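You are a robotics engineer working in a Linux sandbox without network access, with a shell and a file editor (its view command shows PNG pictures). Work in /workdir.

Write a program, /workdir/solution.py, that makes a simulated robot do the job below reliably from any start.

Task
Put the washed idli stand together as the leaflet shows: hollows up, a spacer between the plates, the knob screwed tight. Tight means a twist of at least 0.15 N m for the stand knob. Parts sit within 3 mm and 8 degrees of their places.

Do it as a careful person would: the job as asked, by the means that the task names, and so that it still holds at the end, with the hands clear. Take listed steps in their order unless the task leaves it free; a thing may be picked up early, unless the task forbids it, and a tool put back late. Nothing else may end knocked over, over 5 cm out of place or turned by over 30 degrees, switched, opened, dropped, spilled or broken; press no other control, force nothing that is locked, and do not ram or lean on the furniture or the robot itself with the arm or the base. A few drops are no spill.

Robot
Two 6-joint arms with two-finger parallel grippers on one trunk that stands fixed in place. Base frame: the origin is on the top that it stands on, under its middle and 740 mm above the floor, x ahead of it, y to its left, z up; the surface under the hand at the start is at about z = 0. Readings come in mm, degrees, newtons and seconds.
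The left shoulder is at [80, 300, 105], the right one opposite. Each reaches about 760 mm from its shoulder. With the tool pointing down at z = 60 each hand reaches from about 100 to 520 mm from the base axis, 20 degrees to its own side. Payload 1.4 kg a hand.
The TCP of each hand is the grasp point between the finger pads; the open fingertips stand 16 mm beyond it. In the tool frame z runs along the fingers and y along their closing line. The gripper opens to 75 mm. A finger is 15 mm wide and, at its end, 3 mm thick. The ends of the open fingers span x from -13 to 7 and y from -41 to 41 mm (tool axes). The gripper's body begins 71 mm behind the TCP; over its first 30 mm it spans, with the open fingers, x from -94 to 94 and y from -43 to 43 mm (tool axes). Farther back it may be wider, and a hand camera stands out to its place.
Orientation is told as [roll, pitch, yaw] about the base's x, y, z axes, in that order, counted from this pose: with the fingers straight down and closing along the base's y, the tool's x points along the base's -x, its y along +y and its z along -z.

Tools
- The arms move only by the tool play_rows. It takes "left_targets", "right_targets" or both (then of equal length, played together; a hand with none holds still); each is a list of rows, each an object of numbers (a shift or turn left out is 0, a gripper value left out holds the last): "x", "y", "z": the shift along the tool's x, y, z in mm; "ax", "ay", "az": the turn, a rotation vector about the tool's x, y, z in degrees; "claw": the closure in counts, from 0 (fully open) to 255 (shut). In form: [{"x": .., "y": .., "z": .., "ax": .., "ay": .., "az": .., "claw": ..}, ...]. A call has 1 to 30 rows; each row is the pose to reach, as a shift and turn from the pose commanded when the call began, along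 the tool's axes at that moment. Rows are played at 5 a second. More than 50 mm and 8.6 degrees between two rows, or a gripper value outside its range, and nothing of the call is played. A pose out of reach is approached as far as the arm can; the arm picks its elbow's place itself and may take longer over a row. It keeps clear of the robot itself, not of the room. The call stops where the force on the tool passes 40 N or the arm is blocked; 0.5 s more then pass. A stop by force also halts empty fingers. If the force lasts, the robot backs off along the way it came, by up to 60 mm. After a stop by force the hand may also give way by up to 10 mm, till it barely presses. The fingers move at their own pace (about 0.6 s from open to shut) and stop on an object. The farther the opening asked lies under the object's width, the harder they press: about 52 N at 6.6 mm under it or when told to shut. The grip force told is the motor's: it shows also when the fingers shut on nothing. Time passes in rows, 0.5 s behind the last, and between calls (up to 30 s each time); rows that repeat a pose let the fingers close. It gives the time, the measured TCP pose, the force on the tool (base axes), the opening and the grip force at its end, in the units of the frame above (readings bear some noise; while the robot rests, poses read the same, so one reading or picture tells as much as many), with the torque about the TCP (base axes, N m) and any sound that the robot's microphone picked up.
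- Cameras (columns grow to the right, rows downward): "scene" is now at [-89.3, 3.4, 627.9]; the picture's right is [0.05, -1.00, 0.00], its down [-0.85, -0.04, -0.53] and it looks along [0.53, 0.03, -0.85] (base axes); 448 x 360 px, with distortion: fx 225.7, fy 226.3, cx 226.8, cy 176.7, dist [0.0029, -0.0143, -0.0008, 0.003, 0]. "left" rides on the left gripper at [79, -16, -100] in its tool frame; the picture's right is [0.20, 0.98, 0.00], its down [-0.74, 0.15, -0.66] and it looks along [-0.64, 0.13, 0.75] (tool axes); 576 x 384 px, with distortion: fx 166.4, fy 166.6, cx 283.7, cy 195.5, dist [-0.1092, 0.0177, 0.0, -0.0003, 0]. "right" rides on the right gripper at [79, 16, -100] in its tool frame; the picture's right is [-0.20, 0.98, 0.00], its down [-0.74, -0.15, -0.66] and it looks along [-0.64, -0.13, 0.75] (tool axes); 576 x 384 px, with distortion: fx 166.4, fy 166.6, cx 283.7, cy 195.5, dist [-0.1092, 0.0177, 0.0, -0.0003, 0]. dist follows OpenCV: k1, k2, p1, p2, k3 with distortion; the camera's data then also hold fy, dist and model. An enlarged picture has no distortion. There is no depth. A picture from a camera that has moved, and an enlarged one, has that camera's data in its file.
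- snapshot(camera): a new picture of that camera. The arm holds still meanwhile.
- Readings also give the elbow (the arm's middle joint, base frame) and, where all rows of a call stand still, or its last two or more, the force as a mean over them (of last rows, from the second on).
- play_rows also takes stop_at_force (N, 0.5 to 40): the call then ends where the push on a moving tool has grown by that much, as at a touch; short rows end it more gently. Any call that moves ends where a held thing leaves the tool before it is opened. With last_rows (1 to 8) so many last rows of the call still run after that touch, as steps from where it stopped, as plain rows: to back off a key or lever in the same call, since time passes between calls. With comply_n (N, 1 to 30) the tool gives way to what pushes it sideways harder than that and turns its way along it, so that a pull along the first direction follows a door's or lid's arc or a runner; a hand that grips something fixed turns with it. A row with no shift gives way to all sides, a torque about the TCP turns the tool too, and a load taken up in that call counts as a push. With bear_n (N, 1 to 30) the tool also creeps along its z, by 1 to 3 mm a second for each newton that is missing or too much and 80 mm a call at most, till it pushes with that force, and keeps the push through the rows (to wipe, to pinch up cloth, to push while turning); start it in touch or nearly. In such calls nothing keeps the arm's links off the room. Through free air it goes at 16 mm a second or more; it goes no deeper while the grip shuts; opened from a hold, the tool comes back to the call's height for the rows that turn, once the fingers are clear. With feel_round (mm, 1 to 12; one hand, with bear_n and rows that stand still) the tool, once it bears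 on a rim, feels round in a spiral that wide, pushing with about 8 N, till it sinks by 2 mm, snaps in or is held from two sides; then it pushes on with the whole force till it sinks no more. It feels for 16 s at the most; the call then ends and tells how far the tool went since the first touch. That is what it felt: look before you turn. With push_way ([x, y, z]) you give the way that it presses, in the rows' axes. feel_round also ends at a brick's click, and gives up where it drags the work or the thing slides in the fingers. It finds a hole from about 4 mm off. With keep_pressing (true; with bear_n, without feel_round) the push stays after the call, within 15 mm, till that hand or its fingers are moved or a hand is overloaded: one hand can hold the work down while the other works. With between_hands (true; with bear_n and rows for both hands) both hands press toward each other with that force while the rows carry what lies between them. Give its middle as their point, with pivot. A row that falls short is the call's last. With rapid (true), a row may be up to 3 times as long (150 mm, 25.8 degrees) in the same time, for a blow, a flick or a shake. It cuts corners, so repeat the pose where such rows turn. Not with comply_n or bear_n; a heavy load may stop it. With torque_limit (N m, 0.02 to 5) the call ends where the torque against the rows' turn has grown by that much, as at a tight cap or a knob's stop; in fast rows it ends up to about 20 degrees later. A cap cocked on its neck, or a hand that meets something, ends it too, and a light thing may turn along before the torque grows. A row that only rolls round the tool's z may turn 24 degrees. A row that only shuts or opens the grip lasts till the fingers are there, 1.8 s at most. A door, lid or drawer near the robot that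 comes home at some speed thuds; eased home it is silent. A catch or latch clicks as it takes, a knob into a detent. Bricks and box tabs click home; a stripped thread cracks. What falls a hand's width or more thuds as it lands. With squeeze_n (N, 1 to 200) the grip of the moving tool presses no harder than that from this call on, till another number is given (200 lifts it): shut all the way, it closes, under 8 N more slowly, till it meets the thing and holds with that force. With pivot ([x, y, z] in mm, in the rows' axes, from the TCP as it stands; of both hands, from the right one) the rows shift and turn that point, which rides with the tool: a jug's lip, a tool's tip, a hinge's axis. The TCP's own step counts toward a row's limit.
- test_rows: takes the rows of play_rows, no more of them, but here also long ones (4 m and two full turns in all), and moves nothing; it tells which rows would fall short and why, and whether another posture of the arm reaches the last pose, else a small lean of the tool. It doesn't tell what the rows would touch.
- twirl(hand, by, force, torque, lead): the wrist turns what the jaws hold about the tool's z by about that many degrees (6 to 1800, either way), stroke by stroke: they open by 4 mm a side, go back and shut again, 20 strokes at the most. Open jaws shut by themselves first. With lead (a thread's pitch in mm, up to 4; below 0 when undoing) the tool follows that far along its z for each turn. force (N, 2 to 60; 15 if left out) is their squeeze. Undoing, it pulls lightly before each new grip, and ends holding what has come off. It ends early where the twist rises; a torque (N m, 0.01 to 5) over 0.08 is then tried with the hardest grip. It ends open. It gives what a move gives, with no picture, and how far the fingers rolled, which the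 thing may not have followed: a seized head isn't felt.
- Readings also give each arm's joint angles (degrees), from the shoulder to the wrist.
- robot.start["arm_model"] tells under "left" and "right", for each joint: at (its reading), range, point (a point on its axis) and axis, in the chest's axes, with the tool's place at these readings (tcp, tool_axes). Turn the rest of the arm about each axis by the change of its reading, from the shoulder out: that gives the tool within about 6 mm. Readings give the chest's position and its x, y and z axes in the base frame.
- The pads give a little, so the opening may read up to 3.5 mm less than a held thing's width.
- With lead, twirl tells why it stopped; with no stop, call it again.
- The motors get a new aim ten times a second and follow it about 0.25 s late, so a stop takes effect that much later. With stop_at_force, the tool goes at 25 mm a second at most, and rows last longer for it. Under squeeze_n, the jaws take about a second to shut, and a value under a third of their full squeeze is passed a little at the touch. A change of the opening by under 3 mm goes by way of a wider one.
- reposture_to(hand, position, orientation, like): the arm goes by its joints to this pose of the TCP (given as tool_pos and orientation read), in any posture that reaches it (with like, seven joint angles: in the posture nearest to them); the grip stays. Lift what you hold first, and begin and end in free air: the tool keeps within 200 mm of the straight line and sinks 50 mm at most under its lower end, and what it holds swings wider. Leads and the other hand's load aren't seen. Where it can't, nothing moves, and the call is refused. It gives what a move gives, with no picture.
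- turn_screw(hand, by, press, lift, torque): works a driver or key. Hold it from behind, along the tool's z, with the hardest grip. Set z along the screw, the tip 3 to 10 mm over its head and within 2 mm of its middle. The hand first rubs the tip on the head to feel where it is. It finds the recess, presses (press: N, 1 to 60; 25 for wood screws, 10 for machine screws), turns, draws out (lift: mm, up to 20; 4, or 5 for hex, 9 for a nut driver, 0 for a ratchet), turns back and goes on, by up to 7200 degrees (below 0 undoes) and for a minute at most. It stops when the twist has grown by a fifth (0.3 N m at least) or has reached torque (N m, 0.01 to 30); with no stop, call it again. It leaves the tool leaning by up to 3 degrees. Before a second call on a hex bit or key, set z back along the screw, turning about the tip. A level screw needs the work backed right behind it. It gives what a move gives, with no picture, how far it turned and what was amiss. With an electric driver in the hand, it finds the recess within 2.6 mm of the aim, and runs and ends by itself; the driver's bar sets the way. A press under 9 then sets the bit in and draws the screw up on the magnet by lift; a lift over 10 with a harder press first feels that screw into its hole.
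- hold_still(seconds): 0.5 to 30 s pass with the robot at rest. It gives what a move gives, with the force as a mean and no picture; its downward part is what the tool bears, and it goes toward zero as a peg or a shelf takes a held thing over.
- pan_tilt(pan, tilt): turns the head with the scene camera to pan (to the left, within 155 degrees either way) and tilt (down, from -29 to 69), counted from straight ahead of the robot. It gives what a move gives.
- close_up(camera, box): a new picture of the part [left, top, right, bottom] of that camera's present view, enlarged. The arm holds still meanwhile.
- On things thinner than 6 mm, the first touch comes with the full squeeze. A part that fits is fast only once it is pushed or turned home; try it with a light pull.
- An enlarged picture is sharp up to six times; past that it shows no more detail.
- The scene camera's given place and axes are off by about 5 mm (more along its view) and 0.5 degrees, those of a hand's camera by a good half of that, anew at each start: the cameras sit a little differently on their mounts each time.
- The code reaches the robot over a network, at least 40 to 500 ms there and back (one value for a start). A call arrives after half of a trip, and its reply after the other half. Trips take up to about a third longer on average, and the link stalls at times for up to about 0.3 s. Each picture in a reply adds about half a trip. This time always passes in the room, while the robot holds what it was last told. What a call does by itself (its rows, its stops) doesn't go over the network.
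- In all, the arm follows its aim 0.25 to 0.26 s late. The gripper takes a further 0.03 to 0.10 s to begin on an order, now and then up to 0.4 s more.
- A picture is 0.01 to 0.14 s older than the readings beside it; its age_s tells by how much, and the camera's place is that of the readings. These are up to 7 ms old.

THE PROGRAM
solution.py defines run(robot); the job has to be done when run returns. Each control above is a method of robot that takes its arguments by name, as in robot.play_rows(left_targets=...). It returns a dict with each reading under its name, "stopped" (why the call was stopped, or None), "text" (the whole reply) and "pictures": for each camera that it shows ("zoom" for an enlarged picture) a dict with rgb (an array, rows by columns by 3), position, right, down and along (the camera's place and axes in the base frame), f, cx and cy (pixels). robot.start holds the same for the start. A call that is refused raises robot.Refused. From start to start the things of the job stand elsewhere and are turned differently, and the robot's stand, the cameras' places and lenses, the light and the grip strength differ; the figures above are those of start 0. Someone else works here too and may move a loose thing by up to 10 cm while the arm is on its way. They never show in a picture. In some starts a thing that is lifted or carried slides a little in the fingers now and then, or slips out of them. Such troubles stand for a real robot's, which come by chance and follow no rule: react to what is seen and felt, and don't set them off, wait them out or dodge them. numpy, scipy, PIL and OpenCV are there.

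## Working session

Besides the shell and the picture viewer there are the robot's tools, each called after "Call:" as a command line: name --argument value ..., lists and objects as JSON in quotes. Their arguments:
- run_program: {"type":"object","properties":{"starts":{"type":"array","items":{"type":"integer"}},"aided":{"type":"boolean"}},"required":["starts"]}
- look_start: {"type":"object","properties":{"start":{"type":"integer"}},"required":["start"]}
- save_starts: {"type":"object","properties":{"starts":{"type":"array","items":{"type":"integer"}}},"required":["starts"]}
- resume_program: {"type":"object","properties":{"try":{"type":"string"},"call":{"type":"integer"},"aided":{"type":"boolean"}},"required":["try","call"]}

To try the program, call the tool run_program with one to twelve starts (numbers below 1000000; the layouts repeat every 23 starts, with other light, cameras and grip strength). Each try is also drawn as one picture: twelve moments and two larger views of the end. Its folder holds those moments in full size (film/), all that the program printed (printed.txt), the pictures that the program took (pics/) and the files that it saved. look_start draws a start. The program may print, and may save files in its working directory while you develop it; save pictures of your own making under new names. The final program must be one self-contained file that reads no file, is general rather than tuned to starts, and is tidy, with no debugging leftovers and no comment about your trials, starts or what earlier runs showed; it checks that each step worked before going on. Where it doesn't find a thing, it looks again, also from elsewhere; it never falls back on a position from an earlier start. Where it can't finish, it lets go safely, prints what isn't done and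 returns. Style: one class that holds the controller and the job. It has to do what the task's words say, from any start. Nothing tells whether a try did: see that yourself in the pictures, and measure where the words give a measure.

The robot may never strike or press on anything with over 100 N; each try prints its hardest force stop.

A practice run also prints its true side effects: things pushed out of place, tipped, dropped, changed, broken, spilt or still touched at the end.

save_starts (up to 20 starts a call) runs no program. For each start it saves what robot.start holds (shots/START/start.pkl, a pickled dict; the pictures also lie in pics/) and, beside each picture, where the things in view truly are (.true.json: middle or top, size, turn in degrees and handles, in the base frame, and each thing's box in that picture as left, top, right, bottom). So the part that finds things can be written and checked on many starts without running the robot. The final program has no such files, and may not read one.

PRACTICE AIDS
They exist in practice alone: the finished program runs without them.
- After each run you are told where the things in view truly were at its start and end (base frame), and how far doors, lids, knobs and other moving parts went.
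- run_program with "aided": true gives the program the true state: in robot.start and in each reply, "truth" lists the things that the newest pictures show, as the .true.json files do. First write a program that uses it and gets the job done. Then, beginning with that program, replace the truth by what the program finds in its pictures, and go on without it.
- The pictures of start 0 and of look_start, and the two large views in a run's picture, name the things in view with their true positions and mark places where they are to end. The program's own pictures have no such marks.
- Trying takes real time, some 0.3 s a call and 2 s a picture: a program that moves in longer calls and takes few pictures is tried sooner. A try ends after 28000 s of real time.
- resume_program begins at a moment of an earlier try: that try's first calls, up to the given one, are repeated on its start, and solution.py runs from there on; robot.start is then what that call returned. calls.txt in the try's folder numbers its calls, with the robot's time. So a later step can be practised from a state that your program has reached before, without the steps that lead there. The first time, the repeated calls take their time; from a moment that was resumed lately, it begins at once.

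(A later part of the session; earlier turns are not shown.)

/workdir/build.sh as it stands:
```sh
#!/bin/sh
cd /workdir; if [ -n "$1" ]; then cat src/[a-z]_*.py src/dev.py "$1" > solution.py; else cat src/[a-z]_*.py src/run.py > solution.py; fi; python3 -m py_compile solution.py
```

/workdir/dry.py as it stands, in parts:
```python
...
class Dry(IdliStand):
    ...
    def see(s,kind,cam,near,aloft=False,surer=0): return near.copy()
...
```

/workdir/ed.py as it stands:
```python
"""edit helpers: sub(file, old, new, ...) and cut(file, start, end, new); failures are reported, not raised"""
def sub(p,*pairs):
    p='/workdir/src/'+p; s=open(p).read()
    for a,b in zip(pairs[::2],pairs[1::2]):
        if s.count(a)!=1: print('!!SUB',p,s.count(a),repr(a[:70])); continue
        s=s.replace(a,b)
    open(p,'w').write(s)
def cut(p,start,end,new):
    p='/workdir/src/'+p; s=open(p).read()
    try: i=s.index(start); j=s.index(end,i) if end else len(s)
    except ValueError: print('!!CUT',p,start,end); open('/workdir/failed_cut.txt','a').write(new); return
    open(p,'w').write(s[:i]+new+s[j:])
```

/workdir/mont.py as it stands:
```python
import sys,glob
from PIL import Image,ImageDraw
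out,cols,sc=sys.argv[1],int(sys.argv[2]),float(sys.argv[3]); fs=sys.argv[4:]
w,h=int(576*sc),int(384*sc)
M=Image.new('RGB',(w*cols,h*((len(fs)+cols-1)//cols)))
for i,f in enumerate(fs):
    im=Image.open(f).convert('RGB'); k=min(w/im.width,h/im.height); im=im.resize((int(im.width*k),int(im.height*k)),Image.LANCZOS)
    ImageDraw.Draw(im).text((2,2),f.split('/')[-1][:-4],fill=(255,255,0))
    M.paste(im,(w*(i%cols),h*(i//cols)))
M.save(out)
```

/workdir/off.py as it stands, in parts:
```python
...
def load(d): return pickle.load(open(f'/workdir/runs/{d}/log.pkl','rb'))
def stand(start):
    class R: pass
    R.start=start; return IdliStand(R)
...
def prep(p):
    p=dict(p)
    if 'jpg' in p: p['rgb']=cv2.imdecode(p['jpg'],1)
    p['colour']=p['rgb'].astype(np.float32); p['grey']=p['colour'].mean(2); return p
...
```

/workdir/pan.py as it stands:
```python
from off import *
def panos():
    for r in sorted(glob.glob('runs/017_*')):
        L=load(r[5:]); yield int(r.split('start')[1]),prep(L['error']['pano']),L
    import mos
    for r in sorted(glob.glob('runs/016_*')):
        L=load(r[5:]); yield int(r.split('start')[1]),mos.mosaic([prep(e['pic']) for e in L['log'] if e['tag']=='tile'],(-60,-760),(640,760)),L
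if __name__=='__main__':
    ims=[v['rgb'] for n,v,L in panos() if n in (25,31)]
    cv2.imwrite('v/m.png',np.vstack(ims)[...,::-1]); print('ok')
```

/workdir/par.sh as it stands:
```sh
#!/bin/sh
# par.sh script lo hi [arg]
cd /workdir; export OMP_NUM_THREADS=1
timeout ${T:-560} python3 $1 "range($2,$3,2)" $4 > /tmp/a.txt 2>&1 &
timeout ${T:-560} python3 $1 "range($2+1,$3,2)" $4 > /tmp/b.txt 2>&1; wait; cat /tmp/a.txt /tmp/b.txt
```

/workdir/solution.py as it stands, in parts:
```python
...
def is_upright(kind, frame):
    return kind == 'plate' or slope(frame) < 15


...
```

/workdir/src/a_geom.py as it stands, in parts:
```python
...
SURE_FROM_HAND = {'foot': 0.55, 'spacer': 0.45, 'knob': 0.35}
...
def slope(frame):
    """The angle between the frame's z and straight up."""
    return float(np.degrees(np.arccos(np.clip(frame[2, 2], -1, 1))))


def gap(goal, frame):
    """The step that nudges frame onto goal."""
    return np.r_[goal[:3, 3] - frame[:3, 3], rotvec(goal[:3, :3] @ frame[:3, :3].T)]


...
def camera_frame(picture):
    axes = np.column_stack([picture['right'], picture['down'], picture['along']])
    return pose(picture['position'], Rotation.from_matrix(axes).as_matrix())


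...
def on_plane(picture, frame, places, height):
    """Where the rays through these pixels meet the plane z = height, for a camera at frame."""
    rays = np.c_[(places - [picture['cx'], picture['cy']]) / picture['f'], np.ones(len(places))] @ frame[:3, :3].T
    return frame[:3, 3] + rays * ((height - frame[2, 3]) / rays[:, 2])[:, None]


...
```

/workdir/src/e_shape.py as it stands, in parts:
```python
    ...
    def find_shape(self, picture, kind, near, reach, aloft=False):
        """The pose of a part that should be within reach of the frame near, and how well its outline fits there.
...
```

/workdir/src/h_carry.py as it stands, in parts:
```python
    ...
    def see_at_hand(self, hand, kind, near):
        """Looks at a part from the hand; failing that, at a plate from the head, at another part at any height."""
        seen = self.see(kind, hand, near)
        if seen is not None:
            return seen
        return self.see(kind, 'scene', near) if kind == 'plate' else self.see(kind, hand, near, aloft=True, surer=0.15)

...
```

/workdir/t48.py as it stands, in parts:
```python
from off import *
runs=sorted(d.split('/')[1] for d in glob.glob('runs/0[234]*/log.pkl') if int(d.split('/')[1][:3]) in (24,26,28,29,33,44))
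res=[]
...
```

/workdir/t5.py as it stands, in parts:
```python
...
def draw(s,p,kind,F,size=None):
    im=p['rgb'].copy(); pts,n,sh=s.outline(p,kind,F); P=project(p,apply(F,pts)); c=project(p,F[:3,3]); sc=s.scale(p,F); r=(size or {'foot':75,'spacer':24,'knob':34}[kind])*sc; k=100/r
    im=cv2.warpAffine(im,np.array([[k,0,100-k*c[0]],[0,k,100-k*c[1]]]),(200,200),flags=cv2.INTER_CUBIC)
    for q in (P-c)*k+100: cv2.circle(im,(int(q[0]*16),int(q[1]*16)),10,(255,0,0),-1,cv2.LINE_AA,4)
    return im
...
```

```bash
cd /workdir && cat > t52.py <<'E'
from off import *
runs=sorted(d.split('/')[1] for d in glob.glob('runs/0[234]*/log.pkl') if int(d.split('/')[1][:3])>=20)
ims=[];lab=[]
from t5 import draw
for run in runs:
    L=load(run); s=None
    for e in L['log']:
        if e['tag'] in('spacer','knob') and e['cam']!='scene' and 'near' in e and e['seen'] is None:
            s=s or stand(L['start']); p=prep(e['pic']); g,q=s.find_shape(p,e['tag'],e['near'],10,aloft=True); ok=q>SURE_FROM_HAND[e['tag']]+.15
            print(run,e['n'],e['tag'],'%.0f'%slope(e['near']),'q%.2f'%q,gap(g,e['near']),'ACCEPT' if ok else '')
            if ok: ims.append(draw(s,p,e['tag'],g)); lab.append(run[4:]+' '+str(e['n']))
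M=np.zeros((200*((len(ims)+7)//8 or 1),1600,3),np.uint8)
for i,im in enumerate(ims): cv2.putText(im,str(lab[i]),(2,12),0,.4,(255,255,0)); M[i//8*200:i//8*200+200,i%8*200:i%8*200+200]=im
cv2.imwrite('v/m.png',M[...,::-1])
E
python3 t52.py
```

```text
020_start58 452 knob 0 q0.77 [ 1.14 -1.66  0.57  0.   -0.01  0.  ] ACCEPT
020_start58 479 knob 0 q0.81 [ 0.34  1.32  0.45 -0.21 -0.94 -0.03] ACCEPT
020_start58 511 knob 0 q0.76 [ 0.39 -0.17  0.32 -0.01  0.    0.  ] ACCEPT
020_start59 286 spacer 0 q0.00 [ 0.08 -0.04  0.02  0.    0.    0.  ] 
020_start60 450 knob 0 q0.64 [-0.06  1.29  0.58 -0.22 -0.14 -0.1 ] ACCEPT
020_start60 487 knob 0 q0.71 [-0.23  0.62  0.55  0.18 -0.63 -0.16] ACCEPT
020_start61 238 spacer 0 q-0.05 [-0.1  -0.07  0.08 -0.   -0.   -0.  ] 
020_start61 428 knob 0 q0.72 [ 0.24  1.44 -0.04 -0.31 -1.01 -0.1 ] ACCEPT
020_start62 151 spacer 0 q0.88 [-0.73  0.3   5.67  0.02  0.   -0.  ] ACCEPT
020_start62 431 knob 0 q0.76 [-0.09 -0.44  0.59 -0.   -0.    0.  ] ACCEPT
020_start63 369 spacer 88 q0.15 [ 1.39  6.26  4.98  0.    0.   -0.  ] 
020_start64 148 spacer 0 q0.01 [ 0.22 -0.12  0.23  0.13  0.17 -0.  ] 
024_start57 392 spacer 0 q0.65 [-0.59 -1.27  1.34 -1.68 -0.77  0.13] ACCEPT
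024_start68 509 knob 0 q-0.03 [0. 0. 0. 0. 0. 0.] 
024_start71 483 spacer 0 q0.03 [ 0.14  0.    0.01 -0.    0.   -0.  ] 
024_start77 297 spacer 90 q0.01 [ 0.   -0.11 -0.06 -0.    0.    0.  ] 
025_start66 91 spacer 0 q-0.03 [-0.12  0.03 -0.03  0.06 -0.16 -0.  ] 
026_start78 277 spacer 0 q0.02 [ 0.01 -0.02  0.01 -0.    0.    0.  ] 
026_start81 171 spacer 0 q0.01 [-0.03 -0.   -0.03 -0.   -0.    0.  ] 
026_start93 280 spacer 0 q0.17 [ 0.   -0.77 -0.76  0.25 -0.18 -0.01] 
029_start87 168 spacer 0 q-0.00 [ 0.2  -0.12  0.24  0.    0.   -0.  ] 
029_start92 256 spacer 0 q0.27 [-4.61 -1.5  -7.47  0.54 -0.18 -0.04] 
029_start92 625 knob 0 q0.28 [-1.58 -1.5  -2.33  0.2   0.43  0.02] 
029_start92 654 knob 0 q0.35 [ 3.79 -4.26 -6.8  -0.66  0.8   0.03] 
029_start92 683 knob 0 q0.30 [ 3.57  3.22 -4.4  -0.3   0.14 -0.02] 
029_start92 712 knob 0 q0.33 [ 5.32 -6.1  -4.2  -0.    0.   -0.  ] 
029_start92 741 knob 0 q0.24 [ 2.15 -0.49 -4.56 -0.45  0.33 -0.03] 
029_start92 770 knob 0 q0.28 [ 1.57 -1.34 -4.91 -0.14  0.02 -0.07] 
029_start92 798 knob 0 q0.34 [ 3.7  -3.94 -6.49 -0.33  0.9  -0.02] 
030_start92 23 knob 0 q0.27 [-1.78 -1.84 -2.42 -0.    0.    0.  ] 
031_start92 23 knob 0 q0.27 [-1.53 -1.57 -2.19  0.14  0.27  0.08] 
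031_start92 69 knob 71 q0.82 [ 4.15  2.56 -0.82 -0.82  1.03 -0.47] ACCEPT
031_start92 113 knob 70 q0.80 [ 4.77  1.55 -0.82 -0.74  0.87 -0.67] ACCEPT
031_start92 155 knob 70 q0.92 [ 4.87  0.46 -0.96 -0.65  0.68 -0.74] ACCEPT
032_start92 23 knob 0 q0.31 [-1.52 -1.55 -2.21  0.    0.    0.  ] 
033_start61 805 knob 92 q0.57 [-0.1   1.04  0.51 -0.18 -0.07 -0.92] ACCEPT
033_start61 901 knob 0 q0.41 [-0.1   0.18 -0.29  1.12 -0.62  0.01] 
033_start61 930 knob 0 q0.32 [-0.62 -0.54  0.05 -0.46  0.31 -0.01] 
035_start94 490 spacer 0 q0.18 [-0.43  0.7   0.8   0.   -0.   -0.  ] 
```

View /workdir/v/m.png

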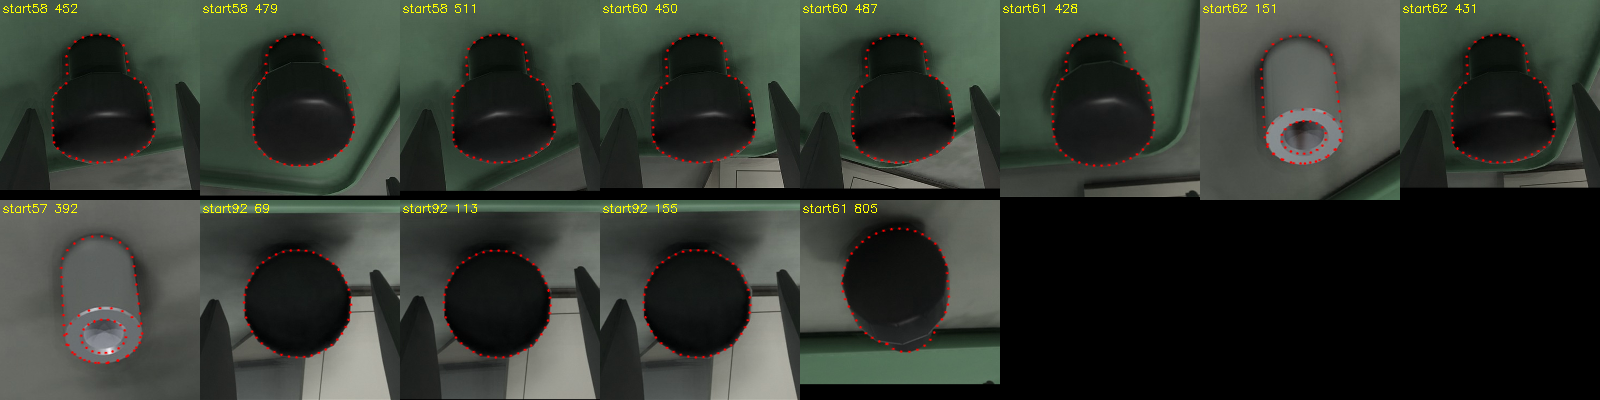

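```bash
cd /workdir && cat > p1.py <<'E'
from ed import *
sub('h_carry.py','''failing that, at a plate from the head, at another part at any height."""
        seen = self.see(kind, hand, near)
        if seen is not None:
''','''failing that, at a plate from the head, at a standing part at any height."""
        seen = self.see(kind, hand, near)
        if seen is not None or not is_upright(kind, near):
''')
E
python3 p1.py; ./build.sh && awk 'length>120' solution.py; python3 -m pyflakes solution.py 2>&1 | head; grep -n "held=\|held)" solution.py; T=200 ./par.sh dry.py 23 31 | cut -c1-160; cp solution.py cand_045.py
```

```text
python3.13: No module named pyflakes
23 L0 v9 v8 <stand to [430. -35.]> pR sR pR sL pL sL pL kR  27s
25 L2 v8 v9 pL SHIFT spacer sR down[ 210. -140.]/26 sL pR sR <plate to [448. 356.]> pL sL pR kR  26s
27 L4 v9 v8 <plate to [189. 440.]> pL sL pR sL pL sR pR kR  29s
29 L6 v8 v9 pR sL pL sR pL sL pR <stand to [331. -49.]> kR  32s
24 L1 v9 v9 pR sL pL <spacer to [ 154. -549.]> sL pR sR pL kR  21s
26 L3 v10 v9 pR sL pL sL pR sR <plate to [499. 288.]> pL kR  22s
28 L5 v8 v9 pR sL pR sR pL <stand to [363. -71.]> sL pL kR  21s
30 L7 v8 v9 <plate to [ 215. -262.]> pR sR pR sR pL sL pL kR  30s
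```

Call:
run_program --starts '[212,213,214,215,216,217,218,219,220,221,222,230]'

```text
start 212: the program ran to its end; ended at 1048 s after 717 calls; force stops 0; side effects: none; picture: runs/045_start212/film.png
truly, at the start (base frame, mm): idli stand foot middle [300.0, -93.0, 65.0], turned -70.0 degrees; idli plate middle [275.0, 255.0, 16.0], turned -92.0 degrees; idli plate middle [253.0, -329.0, 16.0], turned -63.0 degrees; spacer sleeve middle [261.0, -513.0, 16.0], turned 130.0 degrees; idli plate middle [439.0, 360.0, 16.0], turned -52.0 degrees; spacer sleeve middle [360.0, 81.0, 12.0], turned 6.0 degrees; idli plate middle [425.0, -418.0, 16.0], turned -23.0 degrees; stand knob middle [432.0, -271.0, 24.0], turned -83.0 degrees; green tray middle [357.0, 308.0, 6.0], turned -92.0 degrees; light green tray middle [339.0, -374.0, 6.0], turned -83.0 degrees; leaflet middle [645.0, -50.0, 133.0], turned -90.0 degrees
truly, at the end (base frame, mm): idli plate middle [301.0, -92.0, 58.0], turned -175.0 degrees; idli plate middle [301.0, -91.0, 31.0], turned -40.0 degrees; idli plate middle [302.0, -92.0, 112.0], turned -176.0 degrees; spacer sleeve middle [302.0, -91.0, 45.0], turned -29.0 degrees; idli plate middle [302.0, -92.0, 85.0], turned 49.0 degrees; stand knob middle [302.0, -91.0, 133.0], turned -103.0 degrees
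Trying again: the plate is no longer where it was.
The idli stand is put together and its knob is tight.

start 213: the program ran to its end; ended at 1251 s after 996 calls; force stops 0; side effects: none; picture: runs/045_start213/film.png
truly, at the start (base frame, mm): idli stand foot middle [395.0, -74.0, 65.0], turned 87.0 degrees; idli plate middle [237.0, 196.0, 16.0], turned -92.0 degrees; idli plate middle [260.0, -351.0, 16.0], turned -76.0 degrees; spacer sleeve middle [302.0, -176.0, 12.0], turned 52.0 degrees; idli plate middle [400.0, 300.0, 16.0], turned -52.0 degrees; spacer sleeve middle [458.0, 41.0, 12.0], turned 134.0 degrees; idli plate middle [408.0, -477.0, 16.0], turned -36.0 degrees; stand knob middle [446.0, -335.0, 24.0], turned -96.0 degrees; green tray middle [319.0, 248.0, 6.0], turned -92.0 degrees; light green tray middle [334.0, -414.0, 6.0], turned -96.0 degrees; leaflet middle [645.0, -75.0, 133.0], turned -91.0 degrees
truly, at the end (base frame, mm): idli stand foot middle [393.0, -73.0, 65.0], turned 79.0 degrees; idli plate middle [393.0, -72.0, 58.0], turned -93.0 degrees; idli plate middle [394.0, -72.0, 31.0], turned -48.0 degrees; idli plate middle [393.0, -72.0, 85.0], turned -139.0 degrees; spacer sleeve middle [394.0, -73.0, 45.0], turned 103.0 degrees; idli plate middle [394.0, -72.0, 112.0], turned -4.0 degrees; stand knob middle [393.0, -73.0, 133.0], turned 9.0 degrees
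Trying again: the knob is no longer where it was.
Trying again: the knob is no longer where it was.
Trying again: the knob does not get down to its place.
Trying again: the knob is no longer where it was.
Trying again: the knob does not stand where it was set down.
The idli stand is put together and its knob is tight.

start 214: the program ran to its end; ended at 957 s after 650 calls; force stops 0; side effects: none; picture: runs/045_start214/film.png
truly, at the start (base frame, mm): idli stand foot middle [366.0, -127.0, 65.0], turned 126.0 degrees; idli plate middle [258.0, 252.0, 16.0], turned -94.0 degrees; spacer sleeve middle [207.0, 364.0, 16.0], turned -100.0 degrees; idli plate middle [226.0, -338.0, 16.0], turned -69.0 degrees; spacer sleeve middle [196.0, -524.0, 16.0], turned -28.0 degrees; idli plate middle [426.0, 350.0, 16.0], turned -54.0 degrees; spacer sleeve middle [244.0, 75.0, 12.0], turned -83.0 degrees; idli plate middle [388.0, -446.0, 16.0], turned -29.0 degrees; stand knob middle [409.0, -300.0, 24.0], turned -89.0 degrees; green tray middle [342.0, 301.0, 6.0], turned -94.0 degrees; light green tray middle [307.0, -392.0, 6.0], turned -89.0 degrees; leaflet middle [645.0, -50.0, 133.0], turned -90.0 degrees
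truly, at the end (base frame, mm): idli plate middle [366.0, -126.0, 85.0], turned -142.0 degrees; idli plate middle [367.0, -126.0, 31.0], turned -51.0 degrees; idli plate middle [366.0, -126.0, 112.0], turned -97.0 degrees; idli plate middle [367.0, -126.0, 58.0], turned -7.0 degrees; stand knob middle [367.0, -127.0, 133.0], turned -117.0 degrees
The idli stand is put together and its knob is tight.

start 215: the program ran to its end; ended at 1062 s after 747 calls; force stops 0; side effects: none; picture: runs/045_start215/film.png
truly, at the start (base frame, mm): idli stand foot middle [376.0, -60.0, 65.0], turned 29.0 degrees; idli plate middle [251.0, 228.0, 16.0], turned 104.0 degrees; spacer sleeve middle [96.0, 53.0, 12.0], turned -54.0 degrees; idli plate middle [240.0, -315.0, 16.0], turned -70.0 degrees; spacer sleeve middle [128.0, -486.0, 8.0], turned 78.0 degrees; idli plate middle [490.0, 338.0, 15.0], turned -128.0 degrees; idli plate middle [400.0, -425.0, 16.0], turned -30.0 degrees; stand knob middle [424.0, -280.0, 24.0], turned -90.0 degrees; green tray middle [320.0, 270.0, 6.0], turned -90.0 degrees; light green tray middle [320.0, -370.0, 6.0], turned -90.0 degrees; leaflet middle [595.0, -50.0, 133.0], turned -90.0 degrees
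truly, at the end (base frame, mm): idli stand foot middle [369.0, 0.0, 65.0], turned 19.0 degrees; idli plate middle [370.0, -1.0, 31.0], turned 81.0 degrees; idli plate middle [369.0, 0.0, 58.0], turned -54.0 degrees; idli plate middle [369.0, 0.0, 85.0], turned 171.0 degrees; idli plate middle [370.0, 0.0, 112.0], turned 35.0 degrees; stand knob middle [369.0, 0.0, 133.0], turned -139.0 degrees
Trying again: the stand is not where it was.
The idli stand is put together and its knob is tight.

start 216: the program ran to its end; ended at 756 s after 736 calls; force stops 0; side effects: none; picture: runs/045_start216/film.png
truly, at the start (base frame, mm): idli stand foot middle [425.0, 83.0, 65.0], turned 148.0 degrees; idli plate middle [278.0, 455.0, 16.0], turned -88.0 degrees; spacer sleeve middle [471.0, 250.0, 12.0], turned 51.0 degrees; idli plate middle [241.0, -164.0, 16.0], turned -68.0 degrees; spacer sleeve middle [367.0, -90.0, 16.0], turned 6.0 degrees; idli plate middle [435.0, 570.0, 16.0], turned -48.0 degrees; spacer sleeve middle [184.0, 216.0, 12.0], turned -30.0 degrees; idli plate middle [405.0, -268.0, 16.0], turned -28.0 degrees; stand knob middle [424.0, -122.0, 24.0], turned -88.0 degrees; light green tray middle [323.0, -216.0, 6.0], turned -88.0 degrees; green tray middle [357.0, 513.0, 6.0], turned -88.0 degrees; leaflet middle [635.0, 76.0, 133.0], turned -87.0 degrees
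truly, at the end (base frame, mm): idli stand foot middle [425.0, 84.0, 65.0], turned 134.0 degrees; idli plate middle [426.0, 84.0, 85.0], turned -175.0 degrees; spacer sleeve middle [425.0, 84.0, 45.0], turned 16.0 degrees; idli plate middle [425.0, 84.0, 31.0], turned -83.0 degrees; idli plate middle [425.0, 83.0, 112.0], turned -130.0 degrees; idli plate middle [426.0, 84.0, 58.0], turned -39.0 degrees; stand knob middle [425.0, 84.0, 133.0], turned -158.0 degrees
The idli stand is put together and its knob is tight.

start 217: the program ran to its end; ended at 848 s after 722 calls; force stops 0; side effects: none; picture: runs/045_start217/film.png
truly, at the start (base frame, mm): idli stand foot middle [385.0, 74.0, 65.0], turned 160.0 degrees; idli plate middle [268.0, 315.0, 16.0], turned -93.0 degrees; spacer sleeve middle [293.0, 490.0, 16.0], turned -74.0 degrees; idli plate middle [238.0, -231.0, 16.0], turned -62.0 degrees; spacer sleeve middle [247.0, -414.0, 16.0], turned 27.0 degrees; idli plate middle [519.0, 420.0, 15.0], turned 42.0 degrees; spacer sleeve middle [516.0, 120.0, 12.0], turned -75.0 degrees; idli plate middle [413.0, -316.0, 16.0], turned -22.0 degrees; stand knob middle [415.0, -169.0, 24.0], turned -82.0 degrees; green tray middle [351.0, 365.0, 6.0], turned -93.0 degrees; light green tray middle [325.0, -273.0, 6.0], turned -82.0 degrees; leaflet middle [645.0, 50.0, 133.0], turned -90.0 degrees
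truly, at the end (base frame, mm): idli stand foot middle [386.0, 73.0, 65.0], turned 151.0 degrees; idli plate middle [386.0, 73.0, 31.0], turned -140.0 degrees; spacer sleeve middle [386.0, 73.0, 72.0], turned -156.0 degrees; idli plate middle [386.0, 74.0, 58.0], turned -96.0 degrees; idli plate middle [386.0, 73.0, 85.0], turned -51.0 degrees; spacer sleeve middle [386.0, 73.0, 45.0], turned -101.0 degrees; idli plate middle [386.0, 73.0, 112.0], turned -6.0 degrees; stand knob middle [386.0, 73.0, 133.0], turned -133.0 degrees
Trying again: the right hand was stopped: out of reach.
Trying again: the right arm was stopped on its way: stopped in row 8 (right hand): the held thing left the tool; the commanded pose is now the measured one.
The idli stand is put together and its knob is tight.

start 218: the program ran to its end; ended at 728 s after 639 calls; force stops 0; side effects: none; picture: runs/045_start218/film.png
truly, at the start (base frame, mm): idli stand foot middle [260.0, -126.0, 65.0], turned -127.0 degrees; idli plate middle [283.0, 130.0, 16.0], turned -91.0 degrees; spacer sleeve middle [214.0, 255.0, 16.0], turned -167.0 degrees; idli plate middle [239.0, -353.0, 16.0], turned -74.0 degrees; spacer sleeve middle [284.0, -658.0, 12.0], turned 31.0 degrees; idli plate middle [446.0, 237.0, 16.0], turned -51.0 degrees; spacer sleeve middle [262.0, 237.0, 16.0], turned -38.0 degrees; idli plate middle [391.0, -474.0, 16.0], turned -34.0 degrees; stand knob middle [425.0, -331.0, 24.0], turned -94.0 degrees; green tray middle [365.0, 183.0, 6.0], turned -91.0 degrees; light green tray middle [315.0, -413.0, 6.0], turned -94.0 degrees; leaflet middle [635.0, -200.0, 133.0], turned -86.0 degrees
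truly, at the end (base frame, mm): idli plate middle [260.0, -125.0, 58.0], turned -80.0 degrees; idli plate middle [259.0, -125.0, 31.0], turned -35.0 degrees; idli plate middle [259.0, -126.0, 112.0], turned -80.0 degrees; spacer sleeve middle [259.0, -126.0, 45.0], turned -48.0 degrees; idli plate middle [260.0, -126.0, 85.0], turned 55.0 degrees; stand knob middle [259.0, -126.0, 133.0], turned -105.0 degrees
The idli stand is put together and its knob is tight.

start 219: the program ran to its end; ended at 929 s after 667 calls; force stops 0; side effects: none; picture: runs/045_start219/film.png
truly, at the start (base frame, mm): idli stand foot middle [185.0, -63.0, 65.0], turned -138.0 degrees; idli plate middle [271.0, 207.0, 16.0], turned -85.0 degrees; spacer sleeve middle [196.0, 341.0, 16.0], turned -131.0 degrees; idli plate middle [241.0, -313.0, 16.0], turned -57.0 degrees; spacer sleeve middle [225.0, -454.0, 16.0], turned 112.0 degrees; idli plate middle [420.0, 330.0, 16.0], turned -45.0 degrees; spacer sleeve middle [237.0, 359.0, 16.0], turned 86.0 degrees; idli plate middle [422.0, -384.0, 16.0], turned -17.0 degrees; stand knob middle [406.0, -230.0, 24.0], turned 69.0 degrees; green tray middle [345.0, 268.0, 6.0], turned -85.0 degrees; light green tray middle [332.0, -349.0, 6.0], turned -77.0 degrees; leaflet middle [645.0, -50.0, 133.0], turned -90.0 degrees
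truly, at the end (base frame, mm): idli plate middle [186.0, -62.0, 58.0], turned -153.0 degrees; idli plate middle [186.0, -62.0, 31.0], turned -17.0 degrees; idli plate middle [186.0, -62.0, 112.0], turned -153.0 degrees; spacer sleeve middle [186.0, -61.0, 99.0], turned -36.0 degrees; idli plate middle [186.0, -62.0, 85.0], turned 72.0 degrees; stand knob middle [185.0, -62.0, 133.0], turned 65.0 degrees
The idli stand is put together and its knob is tight.

start 220: the program ran to its end; ended at 768 s after 672 calls; force stops 0; side effects: none; picture: runs/045_start220/film.png
truly, at the start (base frame, mm): idli stand foot middle [273.0, -122.0, 65.0], turned 104.0 degrees; idli plate middle [266.0, 180.0, 16.0], turned -91.0 degrees; spacer sleeve middle [232.0, 47.0, 12.0], turned 2.0 degrees; idli plate middle [264.0, -398.0, 16.0], turned -64.0 degrees; spacer sleeve middle [205.0, -570.0, 16.0], turned 34.0 degrees; idli plate middle [428.0, 288.0, 16.0], turned -51.0 degrees; spacer sleeve middle [449.0, 16.0, 12.0], turned -98.0 degrees; idli plate middle [434.0, -492.0, 16.0], turned -24.0 degrees; stand knob middle [444.0, -345.0, 24.0], turned -84.0 degrees; green tray middle [347.0, 234.0, 6.0], turned -91.0 degrees; light green tray middle [349.0, -445.0, 6.0], turned -84.0 degrees; leaflet middle [650.0, -107.0, 133.0], turned -91.0 degrees
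truly, at the end (base frame, mm): idli plate middle [268.0, -123.0, 58.0], turned -146.0 degrees; idli plate middle [268.0, -123.0, 31.0], turned -11.0 degrees; idli plate middle [268.0, -123.0, 112.0], turned -147.0 degrees; spacer sleeve middle [269.0, -123.0, 72.0], turned -110.0 degrees; idli plate middle [268.0, -123.0, 85.0], turned -12.0 degrees; stand knob middle [269.0, -123.0, 133.0], turned -93.0 degrees
The idli stand is put together and its knob is tight.

start 221: the program ran to its end; ended at 800 s after 653 calls; force stops 0; side effects: none; picture: runs/045_start221/film.png
truly, at the start (base frame, mm): idli stand foot middle [225.0, 72.0, 65.0], turned -46.0 degrees; idli plate middle [240.0, 365.0, 16.0], turned -90.0 degrees; spacer sleeve middle [123.0, 504.0, 12.0], turned 37.0 degrees; idli plate middle [239.0, -171.0, 16.0], turned -70.0 degrees; idli plate middle [400.0, 475.0, 16.0], turned -50.0 degrees; spacer sleeve middle [336.0, 214.0, 12.0], turned 30.0 degrees; idli plate middle [399.0, -281.0, 16.0], turned -30.0 degrees; stand knob middle [423.0, -136.0, 24.0], turned -90.0 degrees; light green tray middle [319.0, -226.0, 6.0], turned -90.0 degrees; green tray middle [320.0, 420.0, 6.0], turned -90.0 degrees; leaflet middle [595.0, 100.0, 133.0], turned -90.0 degrees
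truly, at the end (base frame, mm): idli plate middle [225.0, 73.0, 58.0], turned -175.0 degrees; idli plate middle [225.0, 74.0, 31.0], turned -39.0 degrees; idli plate middle [225.0, 74.0, 112.0], turned -176.0 degrees; spacer sleeve middle [224.0, 74.0, 45.0], turned -14.0 degrees; idli plate middle [225.0, 74.0, 85.0], turned 50.0 degrees; stand knob middle [225.0, 73.0, 133.0], turned -108.0 degrees
The idli stand is put together and its knob is tight.

start 222: the program ran to its end; ended at 886 s after 648 calls; force stops 0; side effects: none; picture: runs/045_start222/film.png
truly, at the start (base frame, mm): idli stand foot middle [261.0, -92.0, 65.0], turned 38.0 degrees; idli plate middle [277.0, 174.0, 16.0], turned -87.0 degrees; spacer sleeve middle [210.0, 316.0, 16.0], turned -24.0 degrees; idli plate middle [272.0, -307.0, 16.0], turned -69.0 degrees; spacer sleeve middle [127.0, -450.0, 12.0], turned -121.0 degrees; idli plate middle [432.0, 291.0, 16.0], turned -47.0 degrees; spacer sleeve middle [433.0, 439.0, 12.0], turned 56.0 degrees; idli plate middle [433.0, -416.0, 16.0], turned -29.0 degrees; stand knob middle [474.0, -252.0, 24.0], turned 139.0 degrees; green tray middle [355.0, 232.0, 6.0], turned -87.0 degrees; light green tray middle [353.0, -362.0, 6.0], turned -89.0 degrees; leaflet middle [645.0, -50.0, 133.0], turned -90.0 degrees
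truly, at the end (base frame, mm): idli plate middle [261.0, -92.0, 58.0], turned -84.0 degrees; idli plate middle [261.0, -92.0, 31.0], turned -39.0 degrees; idli plate middle [262.0, -91.0, 112.0], turned -85.0 degrees; spacer sleeve middle [261.0, -91.0, 99.0], turned -40.0 degrees; idli plate middle [261.0, -92.0, 85.0], turned 50.0 degrees; stand knob middle [261.0, -92.0, 133.0], turned 123.0 degrees
The idli stand is put together and its knob is tight.

start 230: the program ran to its end; ended at 905 s after 646 calls; force stops 0; side effects: none; picture: runs/045_start230/film.png
truly, at the start (base frame, mm): idli stand foot middle [442.0, 57.0, 65.0], turned 14.0 degrees; idli plate middle [267.0, 335.0, 16.0], turned -95.0 degrees; spacer sleeve middle [200.0, 470.0, 16.0], turned 94.0 degrees; idli plate middle [227.0, -221.0, 16.0], turned -62.0 degrees; spacer sleeve middle [330.0, -467.0, 12.0], turned -88.0 degrees; idli plate middle [435.0, 431.0, 16.0], turned -55.0 degrees; spacer sleeve middle [291.0, 447.0, 16.0], turned 28.0 degrees; idli plate middle [401.0, -306.0, 16.0], turned -22.0 degrees; stand knob middle [382.0, -145.0, 24.0], turned 138.0 degrees; light green tray middle [314.0, -264.0, 6.0], turned -82.0 degrees; green tray middle [351.0, 383.0, 6.0], turned -95.0 degrees; leaflet middle [646.0, 55.0, 133.0], turned -89.0 degrees
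truly, at the end (base frame, mm): idli stand foot middle [443.0, 58.0, 65.0], turned 6.0 degrees; idli plate middle [443.0, 57.0, 31.0], turned -140.0 degrees; idli plate middle [444.0, 57.0, 58.0], turned -95.0 degrees; idli plate middle [443.0, 58.0, 112.0], turned -96.0 degrees; spacer sleeve middle [443.0, 57.0, 45.0], turned -50.0 degrees; idli plate middle [444.0, 57.0, 85.0], turned 40.0 degrees; stand knob middle [443.0, 58.0, 133.0], turned 100.0 degrees
The idli stand is put together and its knob is tight.
```

```bash
cd /workdir && cp solution.py final_045.py; cat t43.py; python3 - <<'E'
for r in ('045_start213','045_start217'):
    L=[l.split() for l in open(f'/workdir/runs/{r}/calls.txt')]
    # runs of close_up mark the surveys
    n=0;out=[]
    for l in L:
        if l[3]=='close_up': n+=1
        else:
            if n>=14: out.append((int(l[0])-n,n,l[1]))
            n=0
    print(r,len(L),out)
E
ls runs/045_start213 runs/045_start213/pics | head -20
```

```text
import sys,glob,subprocess,json
fs=[]
for a in sys.argv[1:]:
    d,lo,hi=a.split(':')
    for f in sorted(glob.glob(f'runs/{d}/pics/*_zoom.png')):
        j=json.load(open(f[:-3]+'json'))
        if int(lo)<=int(f.split('/')[-1].split('_')[0])<=int(hi) and (j['position'][2]<500 or j['f']>1100): fs.append(f)
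print(len(fs))
subprocess.run(['python3','mont.py','v/m.png','5','0.5']+fs)
045_start213 996 [(5, 24, '33.7'), (464, 20, '522.9'), (494, 18, '577.3'), (573, 20, '661.2'), (603, 18, '717.0'), (661, 19, '811.5')]
045_start217 722 [(5, 24, '30.0'), (362, 20, '384.8'), (444, 20, '465.0')]
runs/045_start213:
calls.txt
film
film.png
pics
printed.txt
solution.py

runs/045_start213/pics:
000_left.json
000_left.png
000_right.json
000_right.png
000_scene.json
000_scene.png
006_zoom.json
006_zoom.png
007_zoom.json
007_zoom.png
008_zoom.json
```

View /workdir/runs/045_start213/film.png

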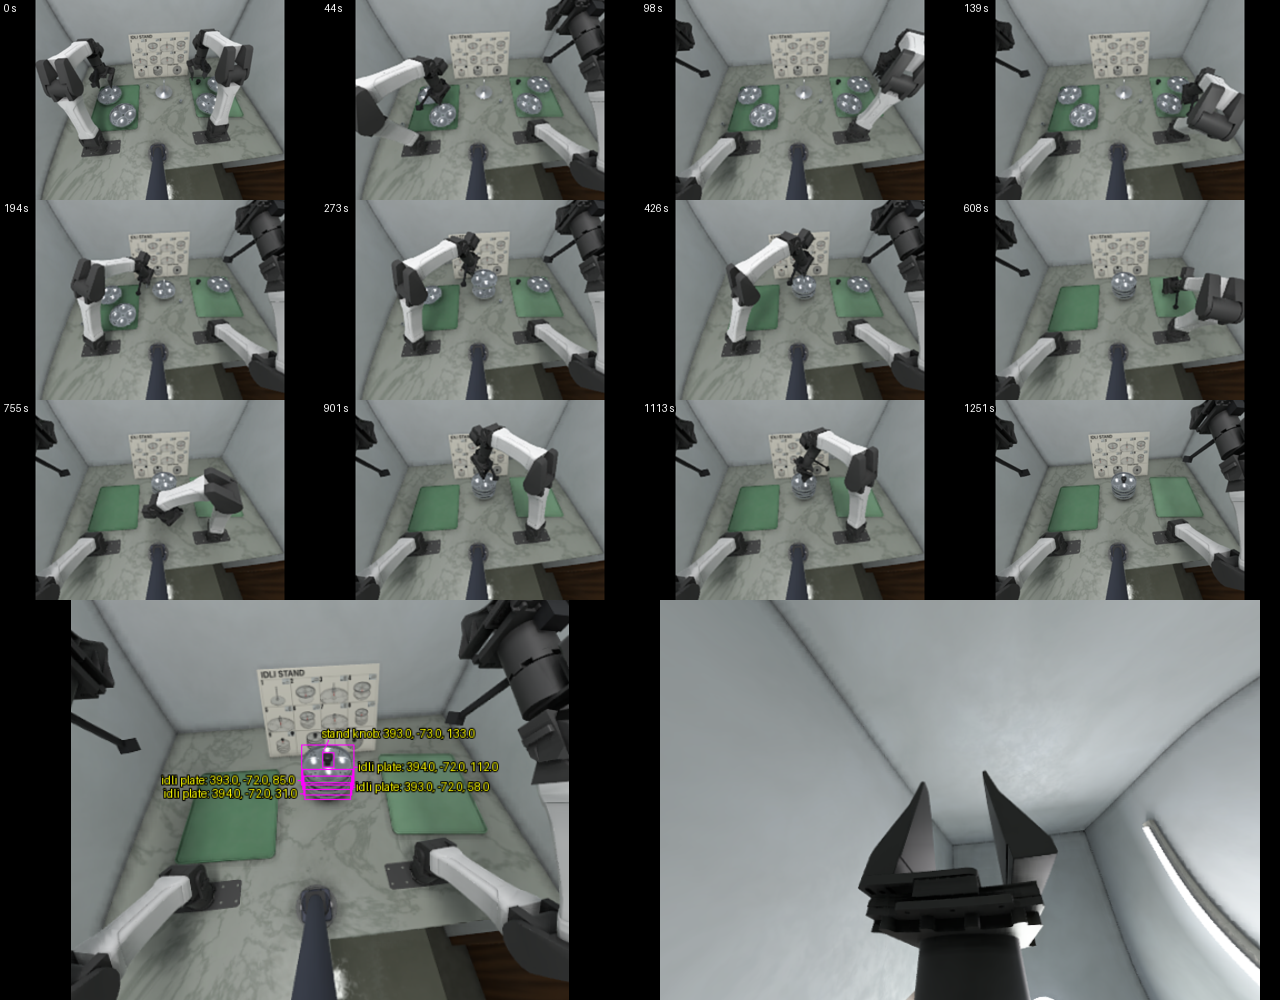

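```bash
cd /workdir && python3 t43.py 045_start213:452:740
```

```text
52
```

View /workdir/v/m.png

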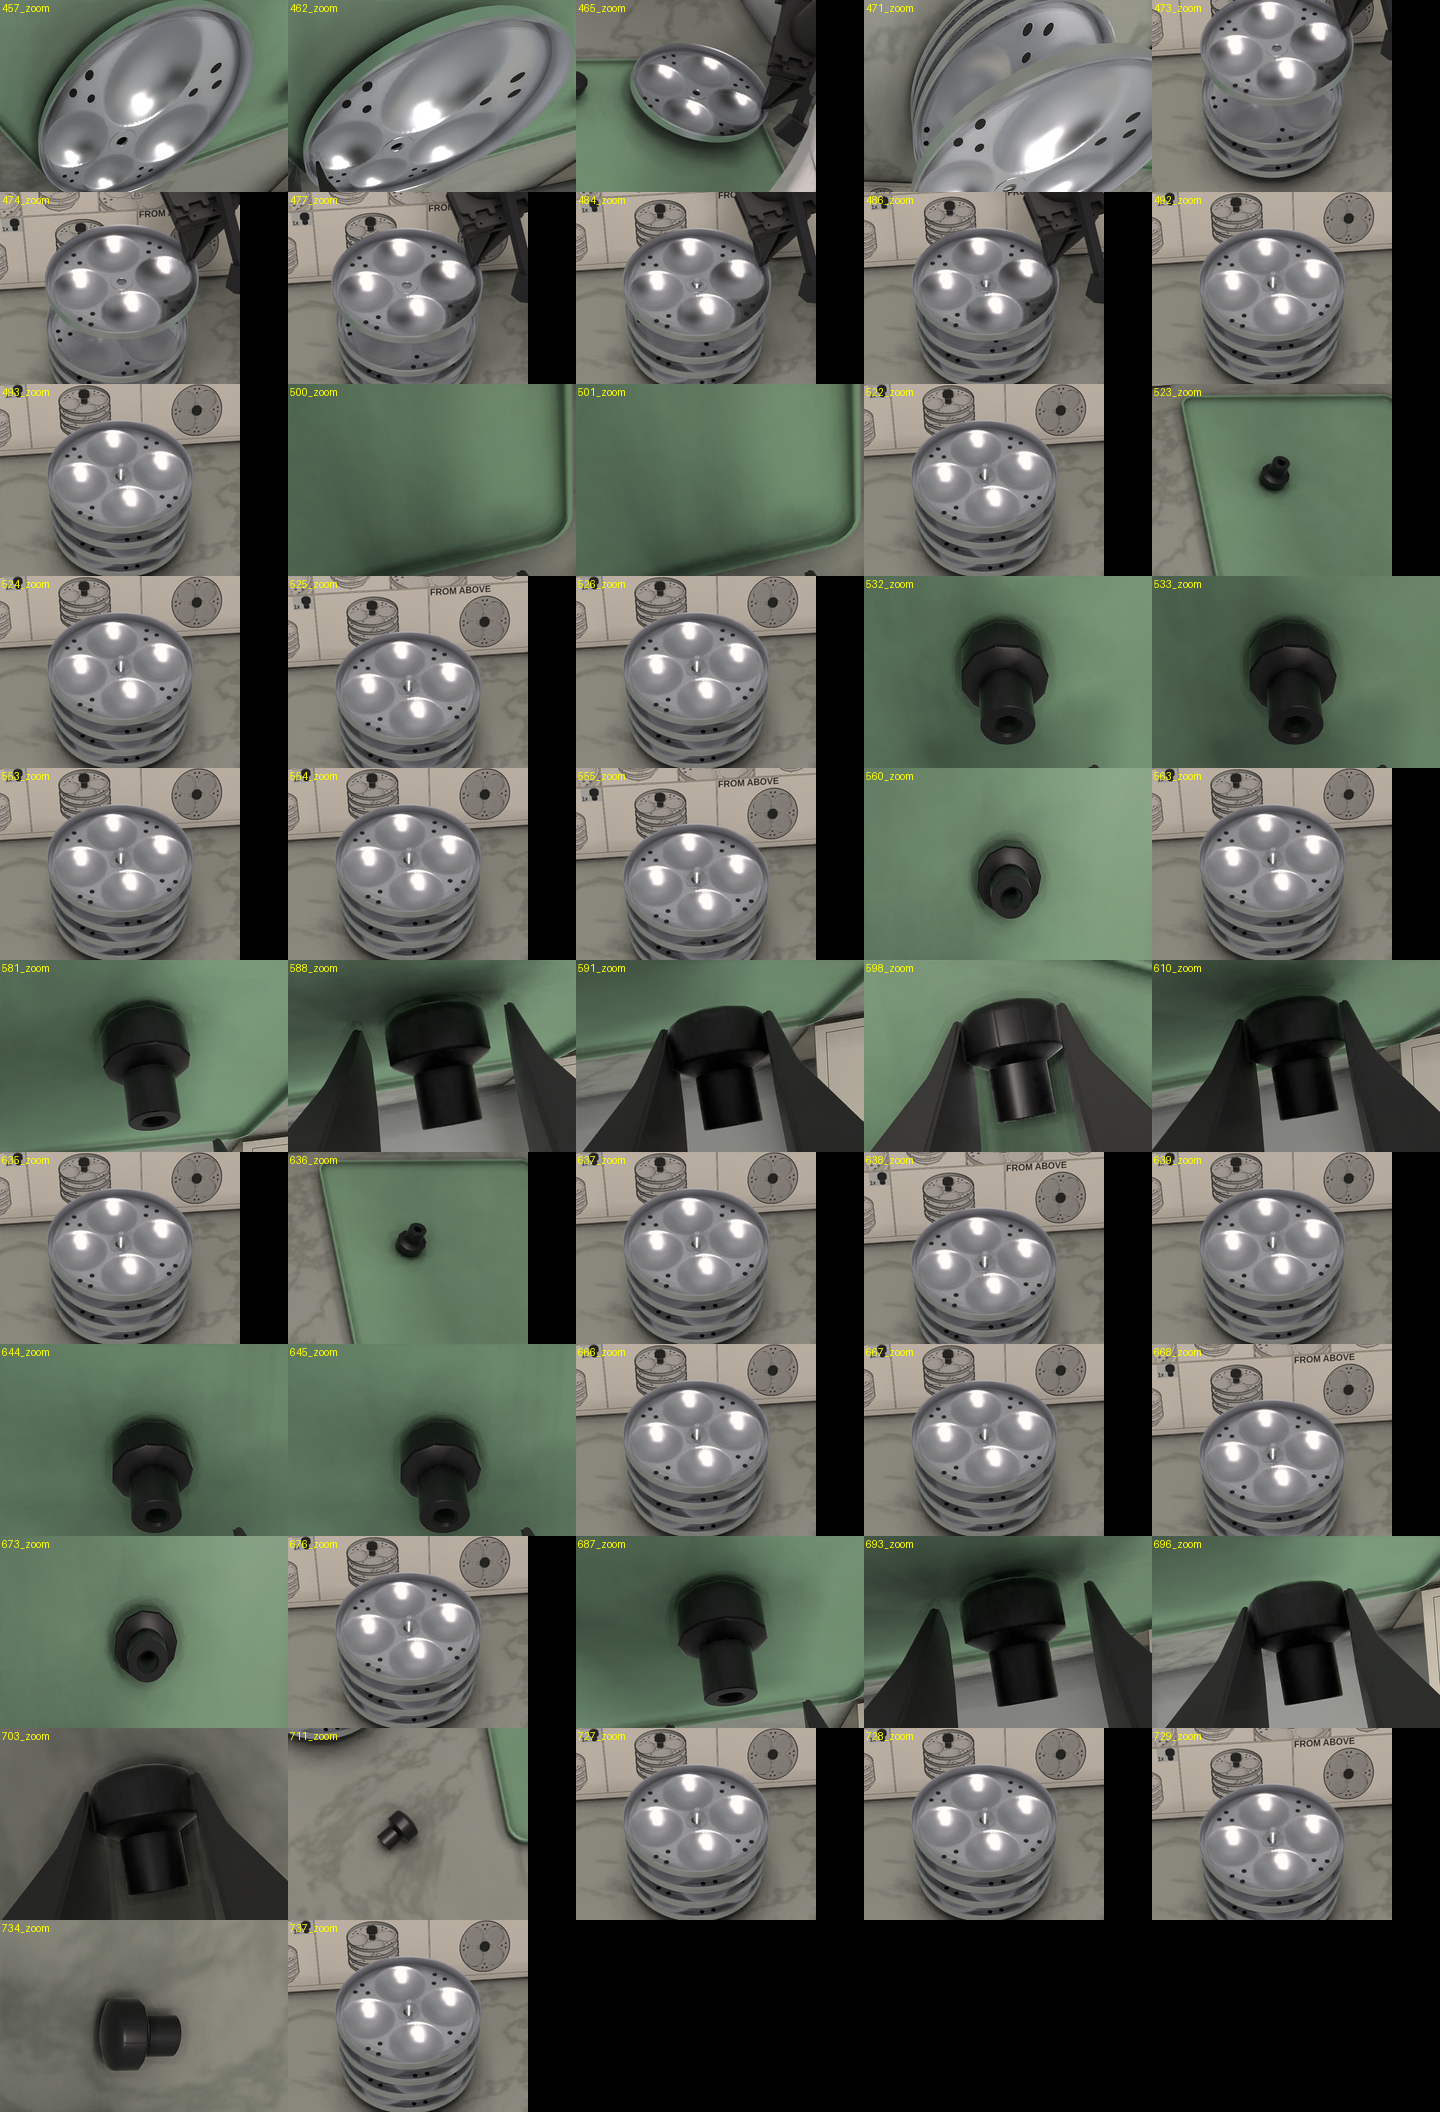

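```bash
cd /workdir && sed -n 415,466p runs/045_start213/calls.txt | tr '\n' ';'; cat > solution.py <<'E'
def run(robot):
    robot.snapshot(camera='scene')
E
```

```text
415 459.6 s play_rows;416 459.8 s close_up;417 461.4 s play_rows;418 462.3 s play_rows;419 463.6 s play_rows;420 464.6 s play_rows;421 464.8 s close_up;422 466.4 s play_rows;423 467.8 s play_rows;424 468.0 s close_up;425 468.6 s test_rows;426 468.9 s test_rows;427 469.2 s test_rows;428 469.5 s test_rows;429 473.7 s play_rows;430 474.0 s close_up;431 474.5 s close_up;432 475.1 s close_up;433 476.6 s play_rows;434 477.5 s play_rows;435 477.7 s close_up;436 478.9 s play_rows;437 479.8 s play_rows;438 480.8 s play_rows;439 481.9 s play_rows;440 483.1 s play_rows;441 484.2 s play_rows;442 484.5 s close_up;443 485.6 s play_rows;444 485.8 s close_up;445 486.9 s play_rows;446 488.3 s play_rows;447 489.6 s play_rows;448 489.9 s test_rows;449 493.5 s play_rows;450 493.7 s close_up;451 494.1 s close_up;452 495.3 s test_rows;453 495.5 s test_rows;454 496.9 s play_rows;455 497.1 s test_rows;456 500.9 s play_rows;457 501.1 s close_up;458 501.8 s close_up;459 503.4 s play_rows;460 504.9 s play_rows;461 506.0 s play_rows;462 506.2 s test_rows;463 509.8 s play_rows;464 510.1 s close_up;465 510.4 s close_up;466 510.8 s close_up;
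```

Call:
resume_program --try "045_start213" --call 451

```text
start 213: the program ran to its end; ended at 495 s after 1 calls; force stops 0; side effects: none; picture: runs/046_start213/film.png
truly, at the start (base frame, mm): idli stand foot middle [395.0, -74.0, 65.0], turned 87.0 degrees; idli plate middle [237.0, 196.0, 16.0], turned -92.0 degrees; idli plate middle [260.0, -351.0, 16.0], turned -76.0 degrees; spacer sleeve middle [302.0, -176.0, 12.0], turned 52.0 degrees; idli plate middle [400.0, 300.0, 16.0], turned -52.0 degrees; spacer sleeve middle [458.0, 41.0, 12.0], turned 134.0 degrees; idli plate middle [408.0, -477.0, 16.0], turned -36.0 degrees; stand knob middle [446.0, -335.0, 24.0], turned -96.0 degrees; green tray middle [319.0, 248.0, 6.0], turned -92.0 degrees; light green tray middle [334.0, -414.0, 6.0], turned -96.0 degrees; leaflet middle [645.0, -75.0, 133.0], turned -91.0 degrees
truly, at the end (base frame, mm): idli stand foot middle [395.0, -74.0, 65.0], turned 87.0 degrees; idli plate middle [395.0, -73.0, 58.0], turned -85.0 degrees; idli plate middle [396.0, -74.0, 31.0], turned -40.0 degrees; idli plate middle [395.0, -74.0, 85.0], turned -130.0 degrees; spacer sleeve middle [396.0, -75.0, 45.0], turned 111.0 degrees; idli plate middle [395.0, -73.0, 112.0], turned 5.0 degrees; stand knob middle [446.0, -335.0, 24.0], turned -96.0 degrees
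```

```bash
cd /workdir && cp final_045.py solution.py
```

```text
(no output)
```

```bash
cd /workdir && cmp solution.py final_045.py && cmp solution.py runs/045_start213/solution.py && echo "solution.py is the version of run 045" && python3 - <<'E'
from off import *
for n in (500,501,523,532):
    j=json.load(open(f'runs/045_start213/pics/{n}_zoom.json')); j={k:np.array(v) if isinstance(v,list) else v for k,v in j.items()}
    fr=camera_frame(j); px={523:[[308.,196.]]}.get(n,[[288.,192.]])
    print(n,'camera',fr[:3,3],'point',on_plane(j,fr,np.array(px),20)[0])
E
sed -n 345,363p runs/045_start217/calls.txt | tr '\n' ';'; python3 t43.py 045_start217:365:545
```

```text
solution.py is the version of run 045
500 camera [ 345.7 -303.3  147.8] point [ 441.  -331.8   20. ]
501 camera [ 345.7 -303.3  147.8] point [ 441.06 -331.84   20.  ]
523 camera [-85.7  -7.6 632.3] point [ 354.04 -412.06   20.  ]
532 camera [ 261.6 -329.4  145.5] point [ 356.69 -356.82   20.  ]
345 348.5 s play_rows;346 349.8 s play_rows;347 350.0 s test_rows;348 353.6 s play_rows;349 353.8 s close_up;350 354.2 s close_up;351 355.6 s test_rows;352 355.7 s test_rows;353 357.0 s play_rows;354 357.2 s test_rows;355 360.9 s play_rows;356 361.0 s close_up;357 362.3 s play_rows;358 363.5 s play_rows;359 365.0 s play_rows;360 365.2 s test_rows;361 368.6 s play_rows;362 368.8 s close_up;363 369.1 s close_up;41
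```

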